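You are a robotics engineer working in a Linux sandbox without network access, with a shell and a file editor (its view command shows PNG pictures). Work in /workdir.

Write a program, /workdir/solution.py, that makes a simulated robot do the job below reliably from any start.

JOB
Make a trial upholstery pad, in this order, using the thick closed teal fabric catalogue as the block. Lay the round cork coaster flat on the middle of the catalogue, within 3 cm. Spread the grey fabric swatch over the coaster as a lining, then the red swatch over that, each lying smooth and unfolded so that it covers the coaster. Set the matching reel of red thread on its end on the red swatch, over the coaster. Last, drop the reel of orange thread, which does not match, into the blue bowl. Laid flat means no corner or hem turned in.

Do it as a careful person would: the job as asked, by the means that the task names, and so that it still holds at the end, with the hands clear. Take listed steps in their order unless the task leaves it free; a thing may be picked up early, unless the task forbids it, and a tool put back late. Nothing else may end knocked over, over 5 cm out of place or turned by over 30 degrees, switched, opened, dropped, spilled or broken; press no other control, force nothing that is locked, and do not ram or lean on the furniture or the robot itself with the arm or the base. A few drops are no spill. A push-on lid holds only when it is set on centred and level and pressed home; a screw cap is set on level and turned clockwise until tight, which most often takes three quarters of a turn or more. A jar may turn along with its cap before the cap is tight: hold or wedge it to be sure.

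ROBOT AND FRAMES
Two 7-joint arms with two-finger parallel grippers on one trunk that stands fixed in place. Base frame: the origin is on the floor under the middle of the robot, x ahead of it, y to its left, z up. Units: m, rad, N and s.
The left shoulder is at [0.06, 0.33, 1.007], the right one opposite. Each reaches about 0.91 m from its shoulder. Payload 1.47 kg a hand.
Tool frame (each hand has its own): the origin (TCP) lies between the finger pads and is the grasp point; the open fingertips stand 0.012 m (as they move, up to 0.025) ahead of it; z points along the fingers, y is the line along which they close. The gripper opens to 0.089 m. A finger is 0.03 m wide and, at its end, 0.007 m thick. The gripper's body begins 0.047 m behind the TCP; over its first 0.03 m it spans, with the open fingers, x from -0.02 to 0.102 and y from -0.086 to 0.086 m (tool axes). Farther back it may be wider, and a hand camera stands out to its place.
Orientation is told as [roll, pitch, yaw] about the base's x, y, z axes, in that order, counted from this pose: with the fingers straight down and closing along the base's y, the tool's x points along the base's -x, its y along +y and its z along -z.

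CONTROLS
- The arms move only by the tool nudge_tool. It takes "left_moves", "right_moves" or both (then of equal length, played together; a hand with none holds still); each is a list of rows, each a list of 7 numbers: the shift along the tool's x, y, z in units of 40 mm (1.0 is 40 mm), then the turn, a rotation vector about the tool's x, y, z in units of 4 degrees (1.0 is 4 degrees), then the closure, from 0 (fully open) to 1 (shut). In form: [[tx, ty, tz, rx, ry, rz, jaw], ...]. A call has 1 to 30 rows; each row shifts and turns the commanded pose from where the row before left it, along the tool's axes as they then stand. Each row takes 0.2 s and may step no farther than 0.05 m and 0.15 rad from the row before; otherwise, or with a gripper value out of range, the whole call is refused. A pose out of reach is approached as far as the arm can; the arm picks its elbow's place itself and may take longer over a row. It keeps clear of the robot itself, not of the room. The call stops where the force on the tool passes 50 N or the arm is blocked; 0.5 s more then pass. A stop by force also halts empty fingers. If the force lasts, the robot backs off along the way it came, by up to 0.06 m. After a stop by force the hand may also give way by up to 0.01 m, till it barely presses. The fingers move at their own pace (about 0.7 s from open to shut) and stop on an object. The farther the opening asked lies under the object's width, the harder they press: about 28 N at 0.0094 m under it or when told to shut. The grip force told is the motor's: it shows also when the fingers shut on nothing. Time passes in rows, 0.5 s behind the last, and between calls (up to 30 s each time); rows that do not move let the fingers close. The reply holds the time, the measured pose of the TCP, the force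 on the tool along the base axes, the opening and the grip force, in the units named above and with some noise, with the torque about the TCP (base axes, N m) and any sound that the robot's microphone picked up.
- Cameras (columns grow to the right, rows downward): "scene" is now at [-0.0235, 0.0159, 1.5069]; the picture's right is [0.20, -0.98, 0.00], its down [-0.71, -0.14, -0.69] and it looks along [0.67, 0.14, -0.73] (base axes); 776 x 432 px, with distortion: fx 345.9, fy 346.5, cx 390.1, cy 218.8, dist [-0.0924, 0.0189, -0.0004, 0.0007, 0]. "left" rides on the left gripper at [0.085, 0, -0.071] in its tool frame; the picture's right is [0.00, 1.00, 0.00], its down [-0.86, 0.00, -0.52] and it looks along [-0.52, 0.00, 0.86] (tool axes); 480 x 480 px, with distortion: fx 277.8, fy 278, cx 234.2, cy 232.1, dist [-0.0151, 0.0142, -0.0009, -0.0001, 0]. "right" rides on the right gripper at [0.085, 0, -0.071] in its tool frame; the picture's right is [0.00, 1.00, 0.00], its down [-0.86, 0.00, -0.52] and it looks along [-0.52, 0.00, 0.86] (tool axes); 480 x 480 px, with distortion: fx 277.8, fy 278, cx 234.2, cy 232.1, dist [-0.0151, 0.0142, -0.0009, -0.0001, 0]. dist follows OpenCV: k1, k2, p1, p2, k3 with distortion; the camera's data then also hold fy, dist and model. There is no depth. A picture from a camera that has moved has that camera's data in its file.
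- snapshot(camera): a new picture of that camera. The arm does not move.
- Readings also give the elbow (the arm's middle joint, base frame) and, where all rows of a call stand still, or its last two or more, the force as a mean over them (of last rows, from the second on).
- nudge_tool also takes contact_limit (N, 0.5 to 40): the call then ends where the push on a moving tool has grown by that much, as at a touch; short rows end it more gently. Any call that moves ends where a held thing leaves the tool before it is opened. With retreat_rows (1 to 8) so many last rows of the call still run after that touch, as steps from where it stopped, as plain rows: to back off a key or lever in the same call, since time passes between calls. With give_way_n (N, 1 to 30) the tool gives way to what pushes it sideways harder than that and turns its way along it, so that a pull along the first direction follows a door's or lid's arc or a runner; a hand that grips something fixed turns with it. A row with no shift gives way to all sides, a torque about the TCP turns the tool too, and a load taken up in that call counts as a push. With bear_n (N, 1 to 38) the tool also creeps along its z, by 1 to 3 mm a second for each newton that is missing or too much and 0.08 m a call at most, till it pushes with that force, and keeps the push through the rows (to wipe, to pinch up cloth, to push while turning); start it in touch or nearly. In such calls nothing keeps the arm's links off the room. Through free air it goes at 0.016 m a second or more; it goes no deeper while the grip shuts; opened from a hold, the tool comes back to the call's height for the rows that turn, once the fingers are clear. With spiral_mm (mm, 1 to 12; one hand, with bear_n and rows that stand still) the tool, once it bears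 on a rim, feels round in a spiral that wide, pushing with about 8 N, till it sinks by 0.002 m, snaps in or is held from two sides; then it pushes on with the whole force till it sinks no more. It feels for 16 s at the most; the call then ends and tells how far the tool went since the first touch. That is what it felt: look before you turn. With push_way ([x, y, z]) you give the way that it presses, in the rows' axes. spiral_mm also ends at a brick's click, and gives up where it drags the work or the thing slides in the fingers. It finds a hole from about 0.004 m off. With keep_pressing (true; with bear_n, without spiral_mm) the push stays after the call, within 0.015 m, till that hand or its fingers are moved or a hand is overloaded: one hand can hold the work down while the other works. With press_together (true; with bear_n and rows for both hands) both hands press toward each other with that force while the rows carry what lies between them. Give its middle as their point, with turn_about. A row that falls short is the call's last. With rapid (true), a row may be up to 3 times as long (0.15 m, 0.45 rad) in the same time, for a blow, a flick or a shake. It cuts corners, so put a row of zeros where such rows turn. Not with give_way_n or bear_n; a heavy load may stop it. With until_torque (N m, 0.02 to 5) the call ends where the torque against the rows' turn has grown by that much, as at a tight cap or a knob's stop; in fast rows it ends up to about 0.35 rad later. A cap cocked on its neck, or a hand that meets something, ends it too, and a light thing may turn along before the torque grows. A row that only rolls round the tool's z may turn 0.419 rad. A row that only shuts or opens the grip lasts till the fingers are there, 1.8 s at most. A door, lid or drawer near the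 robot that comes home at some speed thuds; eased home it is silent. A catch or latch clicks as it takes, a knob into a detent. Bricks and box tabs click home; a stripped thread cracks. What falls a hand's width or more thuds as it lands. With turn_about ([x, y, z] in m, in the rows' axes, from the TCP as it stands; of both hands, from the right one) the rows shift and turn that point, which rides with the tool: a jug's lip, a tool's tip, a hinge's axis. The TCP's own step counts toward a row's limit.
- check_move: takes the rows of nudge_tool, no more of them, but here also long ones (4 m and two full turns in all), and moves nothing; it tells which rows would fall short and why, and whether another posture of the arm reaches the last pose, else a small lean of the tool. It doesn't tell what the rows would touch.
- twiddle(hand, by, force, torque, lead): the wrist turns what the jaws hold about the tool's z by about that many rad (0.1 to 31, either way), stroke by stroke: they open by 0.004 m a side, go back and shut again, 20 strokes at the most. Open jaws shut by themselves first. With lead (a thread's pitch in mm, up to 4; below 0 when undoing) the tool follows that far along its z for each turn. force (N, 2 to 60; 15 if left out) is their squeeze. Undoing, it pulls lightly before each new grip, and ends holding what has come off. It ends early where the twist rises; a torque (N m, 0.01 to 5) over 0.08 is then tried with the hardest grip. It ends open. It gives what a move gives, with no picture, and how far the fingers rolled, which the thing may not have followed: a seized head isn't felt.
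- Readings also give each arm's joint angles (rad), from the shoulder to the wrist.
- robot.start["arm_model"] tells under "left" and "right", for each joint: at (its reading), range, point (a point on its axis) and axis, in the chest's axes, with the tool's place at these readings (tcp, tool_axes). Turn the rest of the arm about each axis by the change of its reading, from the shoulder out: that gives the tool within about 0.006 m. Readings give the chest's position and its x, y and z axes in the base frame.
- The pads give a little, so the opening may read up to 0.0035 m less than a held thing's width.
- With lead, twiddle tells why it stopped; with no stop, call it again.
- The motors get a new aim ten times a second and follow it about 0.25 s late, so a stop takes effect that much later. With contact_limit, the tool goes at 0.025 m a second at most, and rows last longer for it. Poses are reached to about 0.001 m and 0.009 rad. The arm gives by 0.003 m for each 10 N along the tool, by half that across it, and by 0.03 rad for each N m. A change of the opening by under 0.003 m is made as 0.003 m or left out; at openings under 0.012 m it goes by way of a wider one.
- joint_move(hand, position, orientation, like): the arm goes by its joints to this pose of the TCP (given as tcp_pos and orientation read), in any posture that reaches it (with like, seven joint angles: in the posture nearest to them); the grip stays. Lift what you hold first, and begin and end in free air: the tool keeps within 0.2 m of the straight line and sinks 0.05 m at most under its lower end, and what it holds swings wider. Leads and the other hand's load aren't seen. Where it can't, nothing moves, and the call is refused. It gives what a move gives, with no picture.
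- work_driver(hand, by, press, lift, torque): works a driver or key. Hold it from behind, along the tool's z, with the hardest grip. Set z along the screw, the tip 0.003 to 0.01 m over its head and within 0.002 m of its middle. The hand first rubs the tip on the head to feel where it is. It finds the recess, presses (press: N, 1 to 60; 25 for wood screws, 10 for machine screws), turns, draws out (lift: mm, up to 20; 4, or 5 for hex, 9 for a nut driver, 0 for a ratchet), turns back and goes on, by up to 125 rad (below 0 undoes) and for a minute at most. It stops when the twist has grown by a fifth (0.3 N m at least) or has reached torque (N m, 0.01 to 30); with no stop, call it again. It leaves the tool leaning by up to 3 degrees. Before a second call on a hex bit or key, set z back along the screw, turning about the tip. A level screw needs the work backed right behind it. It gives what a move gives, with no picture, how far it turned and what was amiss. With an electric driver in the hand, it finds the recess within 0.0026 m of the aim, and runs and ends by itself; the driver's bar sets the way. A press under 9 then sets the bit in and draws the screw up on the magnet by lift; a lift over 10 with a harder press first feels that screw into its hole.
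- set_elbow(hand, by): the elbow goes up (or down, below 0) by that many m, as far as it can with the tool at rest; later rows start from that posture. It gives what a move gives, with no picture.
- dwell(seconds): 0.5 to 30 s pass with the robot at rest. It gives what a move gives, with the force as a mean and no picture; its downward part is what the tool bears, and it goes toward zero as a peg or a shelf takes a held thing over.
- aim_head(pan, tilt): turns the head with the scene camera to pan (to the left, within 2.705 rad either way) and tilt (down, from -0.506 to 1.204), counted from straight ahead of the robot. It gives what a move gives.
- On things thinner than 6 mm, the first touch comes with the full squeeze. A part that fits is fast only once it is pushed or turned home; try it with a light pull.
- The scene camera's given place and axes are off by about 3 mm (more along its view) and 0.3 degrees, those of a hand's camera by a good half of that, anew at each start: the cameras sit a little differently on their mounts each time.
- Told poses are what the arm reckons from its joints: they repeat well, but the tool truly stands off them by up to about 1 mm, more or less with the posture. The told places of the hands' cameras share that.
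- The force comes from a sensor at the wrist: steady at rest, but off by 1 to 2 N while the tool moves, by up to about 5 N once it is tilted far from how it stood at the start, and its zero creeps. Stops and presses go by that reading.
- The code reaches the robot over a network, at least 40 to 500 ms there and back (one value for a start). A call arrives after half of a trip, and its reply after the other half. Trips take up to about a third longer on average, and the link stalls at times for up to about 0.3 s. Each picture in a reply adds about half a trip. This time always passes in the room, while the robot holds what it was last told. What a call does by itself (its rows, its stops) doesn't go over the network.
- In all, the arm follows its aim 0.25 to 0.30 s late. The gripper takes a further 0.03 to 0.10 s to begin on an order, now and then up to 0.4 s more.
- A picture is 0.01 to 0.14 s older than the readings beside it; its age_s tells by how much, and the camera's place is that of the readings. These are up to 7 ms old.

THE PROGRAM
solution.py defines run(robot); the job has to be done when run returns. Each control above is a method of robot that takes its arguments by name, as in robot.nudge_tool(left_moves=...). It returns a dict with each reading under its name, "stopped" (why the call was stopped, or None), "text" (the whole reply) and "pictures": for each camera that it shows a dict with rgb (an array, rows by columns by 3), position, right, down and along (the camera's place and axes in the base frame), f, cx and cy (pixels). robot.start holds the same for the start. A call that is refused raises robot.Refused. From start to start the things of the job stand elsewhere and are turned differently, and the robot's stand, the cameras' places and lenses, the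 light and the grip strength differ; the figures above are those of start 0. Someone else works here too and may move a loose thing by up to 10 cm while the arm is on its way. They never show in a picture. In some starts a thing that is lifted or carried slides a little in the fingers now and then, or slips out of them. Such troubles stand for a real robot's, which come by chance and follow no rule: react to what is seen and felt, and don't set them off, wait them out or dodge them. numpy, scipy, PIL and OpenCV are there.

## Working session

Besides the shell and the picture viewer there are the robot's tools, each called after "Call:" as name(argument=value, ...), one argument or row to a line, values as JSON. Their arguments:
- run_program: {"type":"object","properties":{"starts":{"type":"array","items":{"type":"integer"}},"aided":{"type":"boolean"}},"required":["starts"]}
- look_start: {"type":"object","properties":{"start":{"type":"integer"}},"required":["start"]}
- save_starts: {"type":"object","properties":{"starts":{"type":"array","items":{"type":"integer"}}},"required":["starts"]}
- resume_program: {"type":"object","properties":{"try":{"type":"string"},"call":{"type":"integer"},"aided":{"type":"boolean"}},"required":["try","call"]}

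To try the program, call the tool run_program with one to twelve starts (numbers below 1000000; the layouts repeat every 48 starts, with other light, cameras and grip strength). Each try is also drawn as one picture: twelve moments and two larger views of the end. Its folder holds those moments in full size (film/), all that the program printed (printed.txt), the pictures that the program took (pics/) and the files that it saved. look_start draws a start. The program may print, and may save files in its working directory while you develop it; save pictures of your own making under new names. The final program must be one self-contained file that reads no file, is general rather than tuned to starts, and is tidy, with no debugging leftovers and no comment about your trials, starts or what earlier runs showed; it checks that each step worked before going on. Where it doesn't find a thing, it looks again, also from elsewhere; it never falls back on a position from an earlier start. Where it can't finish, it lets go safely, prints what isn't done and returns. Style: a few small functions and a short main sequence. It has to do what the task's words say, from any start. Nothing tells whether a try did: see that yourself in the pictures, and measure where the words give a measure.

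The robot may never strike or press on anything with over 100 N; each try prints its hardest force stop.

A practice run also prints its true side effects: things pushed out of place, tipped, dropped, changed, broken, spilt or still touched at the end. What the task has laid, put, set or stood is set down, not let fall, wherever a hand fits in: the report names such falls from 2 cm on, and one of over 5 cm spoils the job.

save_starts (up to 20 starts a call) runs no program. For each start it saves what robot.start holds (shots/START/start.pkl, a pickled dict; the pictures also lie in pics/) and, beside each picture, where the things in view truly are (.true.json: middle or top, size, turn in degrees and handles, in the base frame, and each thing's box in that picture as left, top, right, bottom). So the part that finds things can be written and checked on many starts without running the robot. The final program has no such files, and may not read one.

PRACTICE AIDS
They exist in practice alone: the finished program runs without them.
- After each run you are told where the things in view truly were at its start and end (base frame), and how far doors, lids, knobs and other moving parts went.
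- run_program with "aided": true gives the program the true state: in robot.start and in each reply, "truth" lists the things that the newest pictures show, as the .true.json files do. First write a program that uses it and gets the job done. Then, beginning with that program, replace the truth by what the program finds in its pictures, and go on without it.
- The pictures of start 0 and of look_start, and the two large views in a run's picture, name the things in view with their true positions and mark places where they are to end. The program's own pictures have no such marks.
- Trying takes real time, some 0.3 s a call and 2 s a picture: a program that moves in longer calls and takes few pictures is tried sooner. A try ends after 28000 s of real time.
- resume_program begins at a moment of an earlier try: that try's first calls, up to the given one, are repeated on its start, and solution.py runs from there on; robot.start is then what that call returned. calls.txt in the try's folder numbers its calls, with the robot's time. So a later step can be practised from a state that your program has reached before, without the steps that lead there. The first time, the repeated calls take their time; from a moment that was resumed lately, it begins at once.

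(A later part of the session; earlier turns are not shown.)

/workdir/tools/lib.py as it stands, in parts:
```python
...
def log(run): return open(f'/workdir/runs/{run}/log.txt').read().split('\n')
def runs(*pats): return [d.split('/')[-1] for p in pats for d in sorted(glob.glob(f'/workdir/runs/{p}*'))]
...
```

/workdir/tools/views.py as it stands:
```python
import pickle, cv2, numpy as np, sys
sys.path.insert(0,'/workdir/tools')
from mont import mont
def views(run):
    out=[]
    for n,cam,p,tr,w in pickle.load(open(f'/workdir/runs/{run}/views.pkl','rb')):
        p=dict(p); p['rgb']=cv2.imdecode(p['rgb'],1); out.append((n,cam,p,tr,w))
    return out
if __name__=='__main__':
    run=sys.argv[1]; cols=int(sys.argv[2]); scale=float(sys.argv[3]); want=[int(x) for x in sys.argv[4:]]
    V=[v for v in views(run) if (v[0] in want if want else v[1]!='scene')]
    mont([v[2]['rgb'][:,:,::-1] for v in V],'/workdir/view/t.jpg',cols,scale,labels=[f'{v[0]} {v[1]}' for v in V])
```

```bash
cd /workdir && cat src/e_coaster.py; tools/story.sh 071_start172 0 200 | sed -n 1,45p | cut -c1-170
```

```text
# ---------------------------------------------------------------- the coaster

PUSH_OPENING = 0.06
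SCOOP_SLOPE = rad(38)


def find_table_corner(bench, arm):
    """The table's near left corner, from a wide look that a closer one bears out."""
    ahead, left = heading(bench.ahead), heading(bench.ahead + np.pi / 2)
    on_table = np.array([at_height(bench.locate(COASTER, arm).at, TABLE), bench.where(CATALOGUE)])
    for aside in (0.12, 0.25, 0.0, 0.4):
        spot = on_table[0] - 0.1 * ahead + aside * left
        wide = bench.view(arm, spot, 0.42).find(TABLE_CORNER, spot, 0.3, bench.ahead)
        if wide and ((on_table - wide.at) @ heading(wide.turn + np.pi / 2) < 0).all():
            inside = wide.at + 0.1 * heading(wide.turn) - 0.05 * heading(wide.turn + np.pi / 2)
            close = bench.view(arm, inside, 0.3).find(TABLE_CORNER, wide.at, 0.1, bench.ahead)
            if close and close.score > 0.65 and gap(close.at, wide.at) < 0.03:
                return close
    raise Trouble("the table's edge cannot be made out")


def push_poses(arm, start, end):
    """Where the hand begins and ends to slide the coaster, cradled between the open fingertips."""
    way = heading(bearing(end - start))
    axes = aim(arm.outward(start) + wrap(bearing(way) - arm.outward(start), np.pi))
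    behind = np.sqrt(COASTER_R ** 2 - PUSH_OPENING ** 2 / 4) + 0.015
    return [tips_at(place - behind * way + 0.0025 * UP, axes, PUSH_OPENING) for place in (start - 0.01 * way, end)]


def push_coaster(arm, start, end):
    """Come up to the coaster's rim, see that it still lies there, and slide it along."""
    (first, axes), (last, _) = push_poses(arm, start, end)
    way = heading(bearing(end - start))
    arm.move((first + 0.07 * UP, axes, PUSH_OPENING), (first + 0.04 * UP, axes))
    if arm.move((first, axes), step=0.005, contact_limit=4):
        raise Setback("the fingers came down on something")
    arm.shift(0.01 * way, step=0.008)
    view = arm.view()
    by_fingertips = [start + COASTER_H * UP - 0.028 * way + aside * axes[:, 1] for aside in (-0.02, 0.02)]
    if min(view.share("cork", spot, 0.008) for spot in by_fingertips) < 0.5:
        raise Setback("the coaster has been moved")
    arm.move((last, axes), step=0.008)
    arm.shift(-0.005 * way)
    arm.shift(0.1 * UP)


def drag_coaster(arm, start, way):
    """Draw the coaster some way along by fingertips on its top, where there is no room behind it."""
    pos, axes = tips_at(at_height(start - 0.01 * way, TABLE + BOOK_H + 0.015), aim(arm.outward(start)), 0.02)
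    arm.move((pos + 0.04 * UP, axes, 0.02), (pos, axes))
    if arm.touch_down(BOOK_H + 0.012):
        arm.bear_down(7.0, (arm.pos + 0.075 * way, axes))
    arm.shift(0.1 * UP)


def slide_towards_edge(bench, arm, start, edge):
    """Push the coaster out over the left edge, or else get it clear of what is in the way. Returns its new place."""
    ahead, left = heading(edge.turn), heading(edge.turn + np.pi / 2)
    spots = [edge.at + along * ahead - 0.02 * left for along in np.arange(0.06, 0.2, 0.01)]

    def merit(end):
        squeeze = min(bench.clearance(np.linspace(start, end, 12)) - COASTER_R - 0.003, 0)
        return 10 * squeeze + bench.merit(arm, push_poses(arm, start, end), PUSH_OPENING) - 0.1 * gap(end, spots[2])

    end = max(spots, key=merit)
    if merit(end) > -0.04:
        push_coaster(arm, start, end)
    else:
        end = max((start + 0.03 * heading(angle) for angle in AZIMUTHS),
                  key=lambda place: bench.clearance(place[None]) - 0.7 * gap(place, spots[2]))
        drag_coaster(arm, start, heading(bearing(end - start)))
    return end


def scoop_pose(centre, azimuth, tilt, opening, drop=0.0):
    """The pose in which the lower finger bears the rim of a coaster that is tilted about its far edge."""
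    way = heading(azimuth)
    rim = centre + COASTER_R * way + 2 * COASTER_R * (np.sin(tilt) * UP - np.cos(tilt) * way) - drop * UP
    axes = aim(azimuth, np.pi / 2 - SCOOP_SLOPE, np.pi / 2)
    upper_side = axes[:, 1] * np.sign(axes[2, 1])
    return rim + upper_side * opening / 2 - axes[:, 2] * (tip_ahead(opening) - 0.02), axes, opening


def scoop_coaster(arm, centre, azimuth):
    """Get a finger under the overhanging rim, tilt the coaster up and shut on it."""
    under, axes, opening = scoop_pose(centre, azimuth, 0, 0.05, drop=0.006)
    outside = under - 0.045 * heading(azimuth)
    arm.swing(outside + 0.12 * UP, axes)
    arm.move((outside, axes, opening), step=0.02)
    arm.move((under, axes), step=0.005, contact_limit=4)
    arm.move(*[scoop_pose(centre, azimuth, tilt, opening) for tilt in np.linspace(0, SCOOP_SLOPE, 5)], step=0.006)
    arm.move(*[scoop_pose(centre, azimuth, SCOOP_SLOPE, width) for width in np.linspace(opening, COASTER_H, 9)[1:]])
    arm.grip(0)
    return arm.holds(COASTER_H)


def set_coaster_down(arm, centre, azimuth):
    """Rest the far edge, open, lower the near rim on the lower finger and draw it out."""
    arm.move(scoop_pose(centre, azimuth, SCOOP_SLOPE, COASTER_H, drop=-0.001)[:2], step=0.004, contact_limit=2)
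    arm.move(*[scoop_pose(centre, azimuth, SCOOP_SLOPE, width) for width in np.linspace(0.015, 0.055, 5)],
             *[scoop_pose(centre, azimuth, tilt, 0.055) for tilt in rad([30, 24, 18, 13])], step=0.006)
    arm.shift(-0.03 * heading(azimuth), step=0.004)


def carry_coaster(bench, arm, centre, edge):
    inward = edge.turn - np.pi / 2
    if scoop_coaster(arm, centre, inward + rad(10)):
        azimuth = inward + rad(35)
        goal = bench.ground(bench.where(CATALOGUE)) - 0.006 * heading(azimuth)
        lifted = arm.pos + (BOOK_H + 0.015) * UP + 0.04 * heading(inward)
        arm.move((lifted, arm.axes), scoop_pose(goal, azimuth, SCOOP_SLOPE, COASTER_H, drop=-0.015)[:2], step=0.015)
        moved = bench.glance(CATALOGUE, arm)
        arm.shift(moved, step=0.015)
        set_coaster_down(arm, goal + moved, azimuth)
        bench.expect(COASTER, goal + moved)
    else:
        arm.move((arm.pos - 0.04 * heading(inward), arm.axes, 0.05), step=0.01)
    arm.shift(0.14 * UP)
    arm.grip(OPEN)


def lay_coaster(bench, coaster):
    """Slide the coaster out over the table's edge, where it can be gripped, and lay it on the catalogue."""
    arm = bench.left
    book = bench.locate(CATALOGUE, arm).at
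    if TABLE_CORNER.name not in bench.seen:
        bench.seen[TABLE_CORNER.name] = find_table_corner(bench, arm)
    edge = bench.seen[TABLE_CORNER.name]
    place = bench.locate(coaster, arm).at
    if gap(place, book) < 0.015:
        bench.coaster_offset = at_height(place - book, 0)
        return True
    if (edge.at - place) @ heading(edge.turn + np.pi / 2) < 0.026:
        carry_coaster(bench, arm, place, edge)
    elif place[2] > TABLE:
        push_coaster(arm, place, bench.ground(book))
        bench.expect(coaster, book)
    else:
        bench.expect(coaster, slide_towards_edge(bench, arm, place, edge))
    return False
4 SEE coaster 0.63 ok [0.659 0.394 0.75 ] 12 err [-2.  9.] [0.661, 0.385, 0.753] tilt=0
4 SEE grey swatch 0.91 ok [0.803 0.052 0.75 ] 1 err [ 7. 13.] [0.796, 0.039, 0.751] o1.0 t0.752
4 SEE red swatch 0.71 ok [ 0.802 -0.108  0.75 ] -3 err [ 6. 13.] [0.796, -0.121, 0.751] o1.0 t0.752
4 SEE red reel 0.50 ok [ 0.467 -0.372  0.75 ] 12 err [ 4. 11.] [0.463, -0.383, 0.771] tilt=0
4 SEE orange reel 0.65 ok [ 0.501 -0.216  0.75 ] 12 err [ 5. 11.] [0.496, -0.227, 0.771] tilt=0
4 SEE bowl 0.90 ok [ 0.624 -0.239  0.75 ] 12 err [ 2. 12.] [0.622, -0.251, 0.793] tilt=0
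4 >> persist coaster
10 SEE coaster 0.92 ok [0.661 0.384 0.75 ] 12 err [-0. -1.] [0.661, 0.385, 0.753] tilt=0
12 SEE table corner 0.92 ok [0.443 0.472 0.75 ] -0 
14 SEE table corner 0.88 ok [0.443 0.47  0.75 ] -0 
16 SEE coaster 0.91 ok [0.661 0.384 0.75 ] 12 err [-0. -1.] [0.661, 0.385, 0.753] tilt=0
16 >> push_coaster 
27 SEE coaster 0.63 ok [0.605 0.41  0.75 ] 12 err [-4. -0.] [0.609, 0.41, 0.753] tilt=0
29 SEE coaster 0.93 ok [0.61 0.41 0.75] 12 err [ 1. -0.] [0.609, 0.41, 0.753] tilt=0
29 >> push_coaster 
40 SEE coaster 0.95 ok [0.562 0.436 0.75 ] 12 err [ 1. -1.] [0.561, 0.437, 0.753] tilt=0
42 SEE coaster 0.94 ok [0.562 0.436 0.75 ] 12 err [ 1. -1.] [0.561, 0.437, 0.753] tilt=0
42 >> push_coaster 
53 SEE coaster 0.94 ok [0.551 0.441 0.75 ] 12 err [ 1. -1.] [0.55, 0.442, 0.753] tilt=0
53 >> push_coaster 
64 SEE coaster 0.95 ok [0.549 0.442 0.75 ] 12 err [ 2. -1.] [0.547, 0.443, 0.753] tilt=0
64 >> push_coaster 
75 SEE coaster 0.94 ok [0.544 0.443 0.75 ] 12 err [ 1. -1.] [0.543, 0.444, 0.753] tilt=0
75 >> push_coaster 
86 SEE coaster 0.94 ok [0.544 0.444 0.75 ] 12 err [ 2. -0.] [0.542, 0.444, 0.753] tilt=0
86 >> scoop_coaster 
92 << scoop_coaster True
95 >> set_coaster_down 
106 SEE coaster 0.96 ok [0.575 0.143 0.778] 12 err [ 1. -1.] [0.574, 0.144, 0.781] tilt=0
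106 >> persist grey swatch
110 SEE grey swatch 0.96 ok [0.797 0.038 0.75 ] 1 err [ 1. -1.] [0.796, 0.039, 0.751] o1.0 t0.752
110 << lies_open True
110 >> reach_for_hem 
120 SEE grey swatch 0.54 ok [0.799 0.038 0.75 ] 1 err [ 1. -1.] [0.798, 0.039, 0.751] o1.0 t0.752
120 >> pinch_up 
121 >> peel_off 
123 !!!! forced put-back
123 >> put_back 
123 >> drape 
125 >> release_and_pat 
131 >> persist coaster
135 SEE coaster 0.96 ok [0.576 0.143 0.778] 12 err [ 2. -1.] [0.574, 0.144, 0.781] tilt=0
144 SEE grey swatch 0.94 ok [0.796 0.043 0.75 ] -1 err [-1.  1.] [0.797, 0.042, 0.752] o1.0 t0.758
144 << lies_open True
144 >> reach_for_hem 
```

```bash
cd /workdir && sed -n '/^\[ 16 /,/^\[ 62 /p' runs/071_start172/log.txt | grep -v "SEE cat" | cut -c1-200 | head -50; python3 - <<'E'
import sys; sys.path.insert(0,'/workdir/tools')
from lib import *
import collections
c=collections.Counter()
for r in runs('04','05','064','071'):
    try: L=log(r)
    except: continue
    n=sum('>> push_coaster' in l for l in L); c[n]+=1
    if n>2: print(r,n)
print(c)
E
```

```text
[ 16   34.1] SEE coaster 0.91 ok [0.661 0.384 0.75 ] 12 err [-0. -1.] centre=[0.661, 0.385, 0.753] tilt=0
[ 16   34.1] SEE coaster 0.91 ok [0.661 0.384 0.75 ] 12 err [-0. -1.] centre=[0.661, 0.385, 0.753] tilt=0
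[ 16   34.1] >> push_coaster 
[ 17   37.5]   nudge l [0.721 0.356 0.816] w 0.0601 F [ 0.1 -0.4  1. ] q [ 0.   0.8 -0.1  1.3  0.1  1.  -0.5] el 1.17  
[ 18   40.4]   nudge l [0.72  0.356 0.775] w 0.0601 F [-0.2 -0.4  0.6] q [ 0.   0.9 -0.1  1.3  0.1  1.  -0.5] el 1.15 {'contact_limit': 4, 'T': array([ 0.06, -0.04,  0.  ])} 
[ 19   41.8]   nudge l [0.711 0.36  0.775] w 0.0601 F [-0.5 -0.3 -0.1] q [ 0.   0.8 -0.1  1.4  0.1  0.9 -0.5] el 1.16  
[ 21   47.5]   nudge l [0.574 0.425 0.776] w 0.0605 F [ 1.8 -0.7  3.1] q [-0.1  0.5 -0.1  2.   0.1  0.7 -0.7] el 1.25  
[ 22   48.7]   nudge l [0.577 0.424 0.776] w 0.0601 F [-2.   0.6  5.4] q [-0.1  0.5 -0.1  2.   0.1  0.7 -0.7] el 1.24  
[ 23   50.3]   nudge l [0.578 0.423 0.874] w 0.0601 F [ 0.1 -0.2  0.5] q [-0.1  0.3 -0.1  2.   0.   0.9 -0.7] el 1.27  
[ 24   52.9]   nudge l [0.484 0.177 1.002] w 0.0601 F [-0.2 -0.2  0.3] q [ 0.2 -0.3  0.2  2.4  0.1  0.7 -0.1] el 1.3  
[ 26   56.6]   nudge l [0.452 0.431 0.924] w 0.0601 F [ 0.3 -0.2  0.3] q [-0.2 -0.3 -0.1  2.6 -0.   0.6  0. ] el 1.3  
[ 27   56.6] SEE coaster 0.63 ok [0.605 0.41  0.75 ] 12 err [-4. -0.] centre=[0.609, 0.41, 0.753] tilt=0
[ 27   56.6] SEE coaster 0.63 ok [0.605 0.41  0.75 ] 12 err [-4. -0.] centre=[0.609, 0.41, 0.753] tilt=0
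[ 28   59.7]   nudge l [0.519 0.397 0.92 ] w 0.0601 F [ 0.3 -0.1  0.5] q [-0.1 -0.2 -0.   2.5 -0.   0.4  0. ] el 1.3  
[ 29   59.7] SEE coaster 0.93 ok [0.61 0.41 0.75] 12 err [ 1. -0.] centre=[0.609, 0.41, 0.753] tilt=0
[ 29   59.7] SEE coaster 0.93 ok [0.61 0.41 0.75] 12 err [ 1. -0.] centre=[0.609, 0.41, 0.753] tilt=0
[ 29   59.7] >> push_coaster 
[ 30   63.1]   nudge l [0.668 0.382 0.814] w 0.0601 F [ 0.1 -0.4  0.3] q [-0.1  0.6  0.   1.6 -0.   0.9 -0.5] el 1.21  
[ 31   66.7]   nudge l [0.669 0.383 0.775] w 0.0601 F [-0.1 -0.3  0.5] q [-0.1  0.7  0.   1.6 -0.   0.8 -0.5] el 1.2 {'contact_limit': 4, 'T': array([0.05, 0.  , 0.01])} 
[ 32   68.0]   nudge l [0.661 0.387 0.775] w 0.0601 F [ 0.2 -0.5  0.2] q [-0.1  0.7  0.   1.7 -0.   0.8 -0.5] el 1.2  
[ 34   72.2]   nudge l [0.573 0.426 0.776] w 0.0605 F [ 2.3 -1.4  5.1] q [-0.2  0.5 -0.   2.   0.   0.7 -0.6] el 1.25  
[ 35   73.3]   nudge l [0.576 0.426 0.776] w 0.0605 F [-1.9  0.5  5.7] q [-0.2  0.5 -0.   2.   0.   0.7 -0.6] el 1.25  
[ 36   74.9]   nudge l [0.577 0.424 0.875] w 0.0601 F [ 0.3 -0.1  0.9] q [-0.2  0.3 -0.   2.   0.   0.9 -0.6] el 1.27  
[ 37   77.5]   nudge l [0.485 0.177 1.   ] w 0.0601 F [0.1 0.2 0. ] q [ 0.1 -0.3  0.3  2.4  0.1  0.7 -0.1] el 1.3  
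[ 39   81.2]   nudge l [0.454 0.43  0.921] w 0.0601 F [ 0.1 -0.3  0.7] q [-0.3 -0.3  0.   2.6  0.   0.6 -0. ] el 1.3  
[ 40   81.2] SEE coaster 0.95 ok [0.562 0.436 0.75 ] 12 err [ 1. -1.] centre=[0.561, 0.437, 0.753] tilt=0
[ 40   81.2] SEE coaster 0.95 ok [0.562 0.436 0.75 ] 12 err [ 1. -1.] centre=[0.561, 0.437, 0.753] tilt=0
[ 41   83.2]   nudge l [0.484 0.419 0.922] w 0.0601 F [-0.1 -0.4  0.5] q [-0.3 -0.3  0.   2.6  0.   0.5 -0. ] el 1.3  
[ 42   83.2] SEE coaster 0.94 ok [0.562 0.436 0.75 ] 12 err [ 1. -1.] centre=[0.561, 0.437, 0.753] tilt=0
[ 42   83.2] SEE coaster 0.94 ok [0.562 0.436 0.75 ] 12 err [ 1. -1.] centre=[0.561, 0.437, 0.753] tilt=0
[ 42   83.2] >> push_coaster 
[ 43   86.4]   nudge l [0.624 0.413 0.814] w 0.0601 F [0.1 0.  0.5] q [-0.2  0.5  0.1  1.8 -0.   0.8 -0.5] el 1.24  
[ 44   89.2]   nudge l [0.623 0.413 0.775] w 0.0601 F [ 0.1 -0.3  0.5] q [-0.2  0.6  0.1  1.8 -0.   0.7 -0.5] el 1.22 {'contact_limit': 4, 'T': array([0.05, 0.01, 0.  ])} 
[ 45   90.5]   nudge l [0.614 0.417 0.776] w 0.0601 F [ 0.4 -0.1 -0.2] q [-0.2  0.6  0.1  1.9 -0.   0.7 -0.5] el 1.23  
[ 47   93.6]   nudge l [0.576 0.431 0.776] w 0.0601 F [ 1.2 -0.6  2.1] q [-0.2  0.5  0.1  2.  -0.   0.7 -0.5] el 1.25  
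[ 48   94.8]   nudge l [0.579 0.43  0.776] w 0.0601 F [-1.6  0.4  4.6] q [-0.2  0.5  0.1  2.  -0.   0.7 -0.5] el 1.24  
[ 49   96.3]   nudge l [0.579 0.429 0.874] w 0.0601 F [-0.4  0.   0. ] q [-0.2  0.3  0.1  1.9 -0.   0.9 -0.5] el 1.27  
[ 50   99.7]   nudge l [0.484 0.177 1.002] w 0.0601 F [ 0.1 -0.3  0.5] q [ 0.  -0.4  0.3  2.4  0.2  0.7 -0.1] el 1.3  
[ 52  104.0]   nudge l [0.452 0.431 0.924] w 0.0601 F [-0.1 -0.2  0.4] q [-0.4 -0.4  0.1  2.6  0.1  0.6 -0.1] el 1.3  
[ 53  104.0] SEE coaster 0.94 ok [0.551 0.441 0.75 ] 12 err [ 1. -1.] centre=[0.55, 0.442, 0.753] tilt=0
[ 53  104.0] SEE coaster 0.94 ok [0.551 0.441 0.75 ] 12 err [ 1. -1.] centre=[0.55, 0.442, 0.753] tilt=0
[ 53  104.0] >> push_coaster 
[ 54  107.9]   nudge l [0.613 0.42  0.816] w 0.0601 F [ 0.2 -0.5  0.3] q [-0.3  0.5  0.1  1.8 -0.1  0.8 -0.4] el 1.24  
[ 55  110.7]   nudge l [0.613 0.42  0.776] w 0.0601 F [-0.1 -0.3  0.4] q [-0.3  0.6  0.1  1.9 -0.1  0.7 -0.4] el 1.23 {'contact_limit': 4, 'T': array([ 0.03, -0.03,  0.01])} 
[ 56  112.8]   nudge l [0.604 0.423 0.776] w 0.0601 F [-0.2 -0.4  0.3] q [-0.3  0.5  0.1  1.9 -0.1  0.7 -0.4] el 1.23  
[ 58  115.3]   nudge l [0.576 0.432 0.776] w 0.0601 F [1.  0.  1.9] q [-0.3  0.5  0.1  2.  -0.1  0.7 -0.4] el 1.24  
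[ 59  116.6]   nudge l [0.58  0.431 0.776] w 0.0605 F [-1.3  0.4  4.3] q [-0.3  0.5  0.1  2.  -0.1  0.7 -0.4] el 1.24  
[ 60  118.2]   nudge l [0.58  0.431 0.875] w 0.0601 F [ 0.1 -0.3  0. ] q [-0.3  0.3  0.1  1.9 -0.1  0.9 -0.5] el 1.27  
[ 61  120.8]   nudge l [0.483 0.177 1.002] w 0.0601 F [0.6 0.  0.4] q [-0.1 -0.4  0.4  2.4  0.2  0.7 -0.2] el 1.3  
041_start103 3
041_start107 3
043_start114 3
050_start154 3
051_start103 3
053_start146 3
064_start161 4
071_start172 6
071_start173 3
Counter({1: 70, 2: 13, 0: 8, 3: 7, 4: 1, 6: 1})
```

```bash
cd /workdir; ls; md5sum solution.py; cat build.sh; wc -l src/*.py; cat src/e_coaster.py
```

```text
build.sh
dev
pics
runs
shots
solution.py
src
start0
tools
view
84154eee860e47e94bc2414a1ca5752c  solution.py
#!/bin/bash
# build.sh dev [extra.py] | final
cd /workdir
if [ "$1" = dev ]; then cat src/*.py $2 dev/harness.py > solution.py; else cat src/*.py > solution.py; fi
python3 -c "import ast;ast.parse(open('solution.py').read())"
   79 src/a_base.py
  155 src/b_arm.py
  157 src/c_see.py
  162 src/d_bench.py
  142 src/e_coaster.py
  195 src/f_cloth.py
  187 src/g_reels.py
   34 src/h_main.py
 1111 total


# ---------------------------------------------------------------- the coaster

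PUSH_OPENING = 0.06
SCOOP_SLOPE = rad(38)


def find_table_corner(bench, arm):
    """The table's near left corner, from a wide look that a closer one bears out."""
    ahead, left = heading(bench.ahead), heading(bench.ahead + np.pi / 2)
    on_table = np.array([at_height(bench.locate(COASTER, arm).at, TABLE), bench.where(CATALOGUE)])
    for aside in (0.12, 0.25, 0.0, 0.4):
        spot = on_table[0] - 0.1 * ahead + aside * left
        wide = bench.view(arm, spot, 0.42).find(TABLE_CORNER, spot, 0.3, bench.ahead)
        if wide and ((on_table - wide.at) @ heading(wide.turn + np.pi / 2) < 0).all():
            inside = wide.at + 0.1 * heading(wide.turn) - 0.05 * heading(wide.turn + np.pi / 2)
            close = bench.view(arm, inside, 0.3).find(TABLE_CORNER, wide.at, 0.1, bench.ahead)
            if close and close.score > 0.65 and gap(close.at, wide.at) < 0.03:
                return close
    raise Trouble("the table's edge cannot be made out")


def push_poses(arm, start, end):
    """Where the hand begins and ends to slide the coaster, cradled between the open fingertips."""
    way = heading(bearing(end - start))
    axes = aim(arm.outward(start) + wrap(bearing(way) - arm.outward(start), np.pi))
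    behind = np.sqrt(COASTER_R ** 2 - PUSH_OPENING ** 2 / 4) + 0.015
    return [tips_at(place - behind * way + 0.0025 * UP, axes, PUSH_OPENING) for place in (start - 0.01 * way, end)]


def push_coaster(arm, start, end):
    """Come up to the coaster's rim, see that it still lies there, and slide it along."""
    (first, axes), (last, _) = push_poses(arm, start, end)
    way = heading(bearing(end - start))
    arm.move((first + 0.07 * UP, axes, PUSH_OPENING), (first + 0.04 * UP, axes))
    if arm.move((first, axes), step=0.005, contact_limit=4):
        raise Setback("the fingers came down on something")
    arm.shift(0.01 * way, step=0.008)
    view = arm.view()
    by_fingertips = [start + COASTER_H * UP - 0.028 * way + aside * axes[:, 1] for aside in (-0.02, 0.02)]
    if min(view.share("cork", spot, 0.008) for spot in by_fingertips) < 0.5:
        raise Setback("the coaster has been moved")
    arm.move((last, axes), step=0.008)
    arm.shift(-0.005 * way)
    arm.shift(0.1 * UP)


def drag_coaster(arm, start, way):
    """Draw the coaster some way along by fingertips on its top, where there is no room behind it."""
    pos, axes = tips_at(at_height(start - 0.01 * way, TABLE + BOOK_H + 0.015), aim(arm.outward(start)), 0.02)
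    arm.move((pos + 0.04 * UP, axes, 0.02), (pos, axes))
    if arm.touch_down(BOOK_H + 0.012):
        arm.bear_down(7.0, (arm.pos + 0.075 * way, axes))
    arm.shift(0.1 * UP)


def slide_towards_edge(bench, arm, start, edge):
    """Push the coaster out over the left edge, or else get it clear of what is in the way. Returns its new place."""
    ahead, left = heading(edge.turn), heading(edge.turn + np.pi / 2)
    spots = [edge.at + along * ahead - 0.02 * left for along in np.arange(0.06, 0.2, 0.01)]

    def merit(end):
        squeeze = min(bench.clearance(np.linspace(start, end, 12)) - COASTER_R - 0.003, 0)
        return 10 * squeeze + bench.merit(arm, push_poses(arm, start, end), PUSH_OPENING) - 0.1 * gap(end, spots[2])

    end = max(spots, key=merit)
    if merit(end) > -0.04:
        push_coaster(arm, start, end)
    else:
        end = max((start + 0.03 * heading(angle) for angle in AZIMUTHS),
                  key=lambda place: bench.clearance(place[None]) - 0.7 * gap(place, spots[2]))
        drag_coaster(arm, start, heading(bearing(end - start)))
    return end


def scoop_pose(centre, azimuth, tilt, opening, drop=0.0):
    """The pose in which the lower finger bears the rim of a coaster that is tilted about its far edge."""
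    way = heading(azimuth)
    rim = centre + COASTER_R * way + 2 * COASTER_R * (np.sin(tilt) * UP - np.cos(tilt) * way) - drop * UP
    axes = aim(azimuth, np.pi / 2 - SCOOP_SLOPE, np.pi / 2)
    upper_side = axes[:, 1] * np.sign(axes[2, 1])
    return rim + upper_side * opening / 2 - axes[:, 2] * (tip_ahead(opening) - 0.02), axes, opening


def scoop_coaster(arm, centre, azimuth):
    """Get a finger under the overhanging rim, tilt the coaster up and shut on it."""
    under, axes, opening = scoop_pose(centre, azimuth, 0, 0.05, drop=0.006)
    outside = under - 0.045 * heading(azimuth)
    arm.swing(outside + 0.12 * UP, axes)
    arm.move((outside, axes, opening), step=0.02)
    arm.move((under, axes), step=0.005, contact_limit=4)
    arm.move(*[scoop_pose(centre, azimuth, tilt, opening) for tilt in np.linspace(0, SCOOP_SLOPE, 5)], step=0.006)
    arm.move(*[scoop_pose(centre, azimuth, SCOOP_SLOPE, width) for width in np.linspace(opening, COASTER_H, 9)[1:]])
    arm.grip(0)
    return arm.holds(COASTER_H)


def set_coaster_down(arm, centre, azimuth):
    """Rest the far edge, open, lower the near rim on the lower finger and draw it out."""
    arm.move(scoop_pose(centre, azimuth, SCOOP_SLOPE, COASTER_H, drop=-0.001)[:2], step=0.004, contact_limit=2)
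    arm.move(*[scoop_pose(centre, azimuth, SCOOP_SLOPE, width) for width in np.linspace(0.015, 0.055, 5)],
             *[scoop_pose(centre, azimuth, tilt, 0.055) for tilt in rad([30, 24, 18, 13])], step=0.006)
    arm.shift(-0.03 * heading(azimuth), step=0.004)


def carry_coaster(bench, arm, centre, edge):
    inward = edge.turn - np.pi / 2
    if scoop_coaster(arm, centre, inward + rad(10)):
        azimuth = inward + rad(35)
        goal = bench.ground(bench.where(CATALOGUE)) - 0.006 * heading(azimuth)
        lifted = arm.pos + (BOOK_H + 0.015) * UP + 0.04 * heading(inward)
        arm.move((lifted, arm.axes), scoop_pose(goal, azimuth, SCOOP_SLOPE, COASTER_H, drop=-0.015)[:2], step=0.015)
        moved = bench.glance(CATALOGUE, arm)
        arm.shift(moved, step=0.015)
        set_coaster_down(arm, goal + moved, azimuth)
        bench.expect(COASTER, goal + moved)
    else:
        arm.move((arm.pos - 0.04 * heading(inward), arm.axes, 0.05), step=0.01)
    arm.shift(0.14 * UP)
    arm.grip(OPEN)


def lay_coaster(bench, coaster):
    """Slide the coaster out over the table's edge, where it can be gripped, and lay it on the catalogue."""
    arm = bench.left
    book = bench.locate(CATALOGUE, arm).at
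    if TABLE_CORNER.name not in bench.seen:
        bench.seen[TABLE_CORNER.name] = find_table_corner(bench, arm)
    edge = bench.seen[TABLE_CORNER.name]
    place = bench.locate(coaster, arm).at
    if gap(place, book) < 0.015:
        bench.coaster_offset = at_height(place - book, 0)
        return True
    if (edge.at - place) @ heading(edge.turn + np.pi / 2) < 0.026:
        carry_coaster(bench, arm, place, edge)
    elif place[2] > TABLE:
        push_coaster(arm, place, bench.ground(book))
        bench.expect(coaster, book)
    else:
        bench.expect(coaster, slide_towards_edge(bench, arm, place, edge))
    return False
```

```bash
cd /workdir; cat src/a_base.py src/b_arm.py
```

```text
"""Make a trial upholstery pad: coaster, grey swatch, red swatch and red reel on the
catalogue, then the orange reel into the bowl."""
from collections import namedtuple
from contextlib import suppress
from itertools import product

import cv2
import numpy as np
from scipy.spatial.transform import Rotation

TABLE = 0.75                        # height of the table top
BOOK_H = 0.028
BOOK = (0.22, 0.173)
COASTER_R, COASTER_H = 0.05, 0.006
SWATCH = 0.13
REEL_R, REEL_H = 0.014, 0.043
BOWL_R, BOWL_H = 0.065, 0.085

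OPEN = 0.0888                       # widest opening of the jaws
CAMERA = np.array([0.085, 0.0, -0.071])
UP = np.array([0.0, 0.0, 1.0])
FINGERS_DOWN = np.diag([-1.0, 1.0, -1.0])
rad = np.radians
norm = np.linalg.norm
AZIMUTHS = rad(np.arange(-180, 180, 15))
QUARTERS = rad([0, 90, 180, 270])


class Setback(Exception):
    """A move went wrong; the step can be taken up again."""


class Trouble(Exception):
    """A step cannot be finished."""


# ---------------------------------------------------------------- geometry

def heading(angle):
    return np.array([np.cos(angle), np.sin(angle), 0.0])


def bearing(vector):
    return np.arctan2(vector[1], vector[0])


def wrap(angle, period=2 * np.pi):
    return (angle + period / 2) % period - period / 2


def at_height(point, z):
    return np.array([point[0], point[1], z])


def gap(a, b):
    """Horizontal distance."""
    return norm(np.subtract(a, b)[..., :2], axis=-1)


def aim(azimuth, lean=0.0, spin=0.0):
    """Tool axes with the fingers leaning towards azimuth; without spin the camera is on that side."""
    return Rotation.from_euler("ZYZ", [azimuth, -lean, np.pi + spin]).as_matrix() @ FINGERS_DOWN


def attitude(axes):
    """The azimuth and the lean of tool axes without spin."""
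    return bearing(axes[:, 1]) + np.pi / 2, np.arctan2(axes[2, 0], -axes[2, 2])


def tip_ahead(width):
    """How far the fingertips stand ahead of the TCP at this opening."""
    return np.interp(width, [0, 0.02, 0.04, 0.06, 0.08, OPEN], [0.0244, 0.0254, 0.0243, 0.0214, 0.0158, 0.0124])


def tips_at(point, axes, width):
    """The pose that puts the lowest edge of the fingertips at point."""
    low_side = -0.015 if axes[2, 0] > 0.02 else 0.0
    return point - axes @ [low_side, 0, tip_ahead(width)], axes


# ---------------------------------------------------------------- the arms

class Arm:
    """One arm, moved by poses (position, axes[, opening]) in the base frame."""

    def __init__(self, robot, side):
        self.robot, self.side = robot, side
        self.sign = 1 if side == "left" else -1
        self.shoulder = np.array([0.06, 0.33 * self.sign, 1.007])
        self.read(robot.start)
        self.pos, self.axes, self.opening = self.true_pos, self.true_axes, self.width

    def read(self, reply):
        self.true_pos = np.array(reply[self.side + "_tcp_pos"])
        self.true_axes = Rotation.from_euler("xyz", reply[self.side + "_orientation"]).as_matrix() @ FINGERS_DOWN
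        self.width = reply[self.side + "_width"]
        self.torque = np.array(reply[self.side + "_ft_torque"])
        self.elbow_roll = reply[self.side + "_joint angles"][2]

    def outward(self, point):
        return bearing(point - self.shoulder)

    def twist(self, pos, axes):
        """How far the hand is turned away from pointing outward."""
        return wrap(attitude(axes)[0] - self.outward(pos))

    def sweep(self, start, end):
        """Poses from start to end that keep the jaws level and never turn the hand towards the shoulder."""
        first, last = [[*pos, self.twist(pos, axes), attitude(axes)[1]] for pos, axes in (start, end)]
        return [(row[:3], aim(self.outward(row[:3]) + row[3], row[4])) for row in np.linspace(first, last, 5)]

    def wrist(self, pos, axes):
        """Where the wrist is from the shoulder, and how much farther the arm could stretch."""
        wrist = pos - 0.247 * axes[:, 2] - self.shoulder
        along = wrist @ axes[:, 2]
        return wrist, 0.64 - np.hypot(along, norm(wrist - along * axes[:, 2]) - 0.076)

    def slack(self, pos, axes, *_):
        """How far (m) a pose lies inside the arm's comfortable range."""
        wrist, spare = self.wrist(pos, axes)
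        return min(spare, norm(wrist[:2]) - 0.22)

    def within_reach(self, pos, axes):
        """The position, drawn in towards the shoulder if the arm is too short for it."""
        wrist, spare = self.wrist(pos, axes)
        return pos + min(spare + 0.002, 0) * heading(bearing(wrist))

    def rows(self, poses, step):
        """The nudge rows that lead through the poses, each with the pose at its end."""
        pos, axes, opening = self.pos, self.axes, self.opening
        for goal, goal_axes, *rest in poses:
            goal = self.within_reach(goal, goal_axes)
            turn = Rotation.from_matrix(axes.T @ goal_axes).as_rotvec()
            count = int(max(norm(goal - pos) / step, norm(turn) / min(0.13, 5 * step))) + 1
            shift, widen = (goal - pos) / count, ((rest[0] if rest else opening) - opening) / count
            for _ in range(count):
                opening += widen
                row = [*(axes.T @ shift / 0.04), *np.degrees(turn / count / 4), np.clip(1 - opening / OPEN, 0, 1)]
                pos, axes = pos + shift, axes @ Rotation.from_rotvec(turn / count).as_matrix()
                yield [float(x) for x in row], (pos, axes, opening)

    def move(self, *poses, step=0.04, **options):
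        """Go straight through the poses, at step metres a row. Returns whether a contact_limit ended it."""
        plan = list(self.rows(poses, step))
        for first in range(0, len(plan), 30):
            rows, ends = zip(*plan[first:first + 30])
            reply = self.robot.nudge_tool(**{self.side + "_moves": list(rows)}, **options)
            self.read(reply)
            self.pos, self.axes, self.opening = ends[-1]
            if reply["stopped"] or norm(self.pos - self.true_pos) > 0.003:
                self.pos = self.true_pos
            if Rotation.from_matrix(self.axes.T @ self.true_axes).magnitude() > 0.02:
                self.axes = self.true_axes
            if reply["stopped"] and "contact_limit" in options and "left the tool" not in reply["text"]:
                return True
            if reply["stopped"]:
                raise Setback(reply["stopped"])
        return False

    def shift(self, vector, **options):
        return self.move((self.pos + vector, self.axes), **options)

    def grip(self, opening):
        return self.move((self.pos, self.axes, opening))

    def bear_down(self, force, *poses):
        """Build up a downward push, then keep it while going through the poses."""
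        self.move(*[(self.pos, self.axes)] * 6, *poses, step=0.008, bear_n=force, push_way=(-self.axes[2]).tolist())
        self.pos = self.true_pos

    def holds(self, thickness):
        """Whether the shut fingers have something of about this thickness between them."""
        return self.opening < thickness and 0.4 * thickness < self.width < 1.3 * thickness + 0.006

    def touch_down(self, depth, force=2.0):
        """Sink gently by depth at most. Returns whether something was touched."""
        return self.shift(-depth * UP, step=0.003, contact_limit=force)

    def press_evenly(self, depth, force):
        """Touch down and push, rolling the hand until both fingertips bear alike."""
        idle, way = self.torque, heading(attitude(self.axes)[0])
        if not self.touch_down(depth):
            raise Setback("the fingers found nothing to press on")
        for _ in range(5):
            self.bear_down(force)
            tipping = (self.torque - idle) @ way
            if abs(tipping) < 0.006 * force:
                break
            self.move((self.pos, Rotation.from_rotvec(0.1 * tipping * way).as_matrix() @ self.axes))

    def let_go(self):
        """Open a little, rise clear and open wide."""
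        self.move((self.pos, self.axes, self.width + 0.009), (self.pos, self.axes, self.width + 0.023))
        self.move((self.pos + 0.05 * UP, self.axes), (self.pos + 0.12 * UP, self.axes, OPEN), step=0.02)

    def swing(self, pos, axes):
        """Go by the joints, through free air, into the natural posture for a pose."""
        camera_side = wrap(bearing(axes[:, 0]) - self.outward(pos))
        like = [-self.sign * self.outward(pos), 0.2, 0.0, 2.0, 0.0, 1.0, self.sign * camera_side]
        angles = Rotation.from_matrix(axes @ FINGERS_DOWN).as_euler("xyz")
        self.read(self.robot.joint_move(hand=self.side, position=pos.tolist(), orientation=angles.tolist(),
                                        like=[float(x) for x in like]))
        arrived = norm(pos - self.true_pos) < 0.005
        self.pos, self.axes = (pos, axes) if arrived else (self.true_pos, self.true_axes)

    def view_pose(self, target, height):
        """A pose whose camera has the target in the part of its picture above the fingers."""
        azimuth = self.outward(target)
        lean = np.interp(gap(target, self.shoulder), [0.4, 0.85], rad([12, 40]))
        axes = aim(azimuth, lean)
        eye = target + height * (UP - heading(azimuth) * np.tan(lean - rad(14)))
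        return eye - axes @ CAMERA, axes

    def raised(self, azimuth):
        """A pose high above the table and near the shoulder."""
        return at_height(self.shoulder + 0.38 * heading(azimuth), 1.08), aim(azimuth, rad(10))

    def swing_round(self, azimuth):
        """Go to a raised pose, in arcs that are short enough for the joints to find a way."""
        start = self.outward(self.pos)
        for way in np.linspace(start, azimuth, int(abs(azimuth - start) / rad(100)) + 2)[1:]:
            self.swing(*self.raised(way))

    def rise(self):
        """Get up into free air, from where the arm can be swung."""
        if abs(self.axes[2, 1]) > 0.5:
            self.move((at_height(self.pos, max(self.pos[2], 0.98)), self.axes))
        elif self.pos[2] < 1.05 or gap(self.pos, self.shoulder) > 0.55:
            self.move(self.raised(self.outward(self.pos)))

    def view(self, unseen=0.0):
        reply = self.robot.snapshot(camera=self.side)
        return View(reply["pictures"][self.side], self.width, unseen)
```

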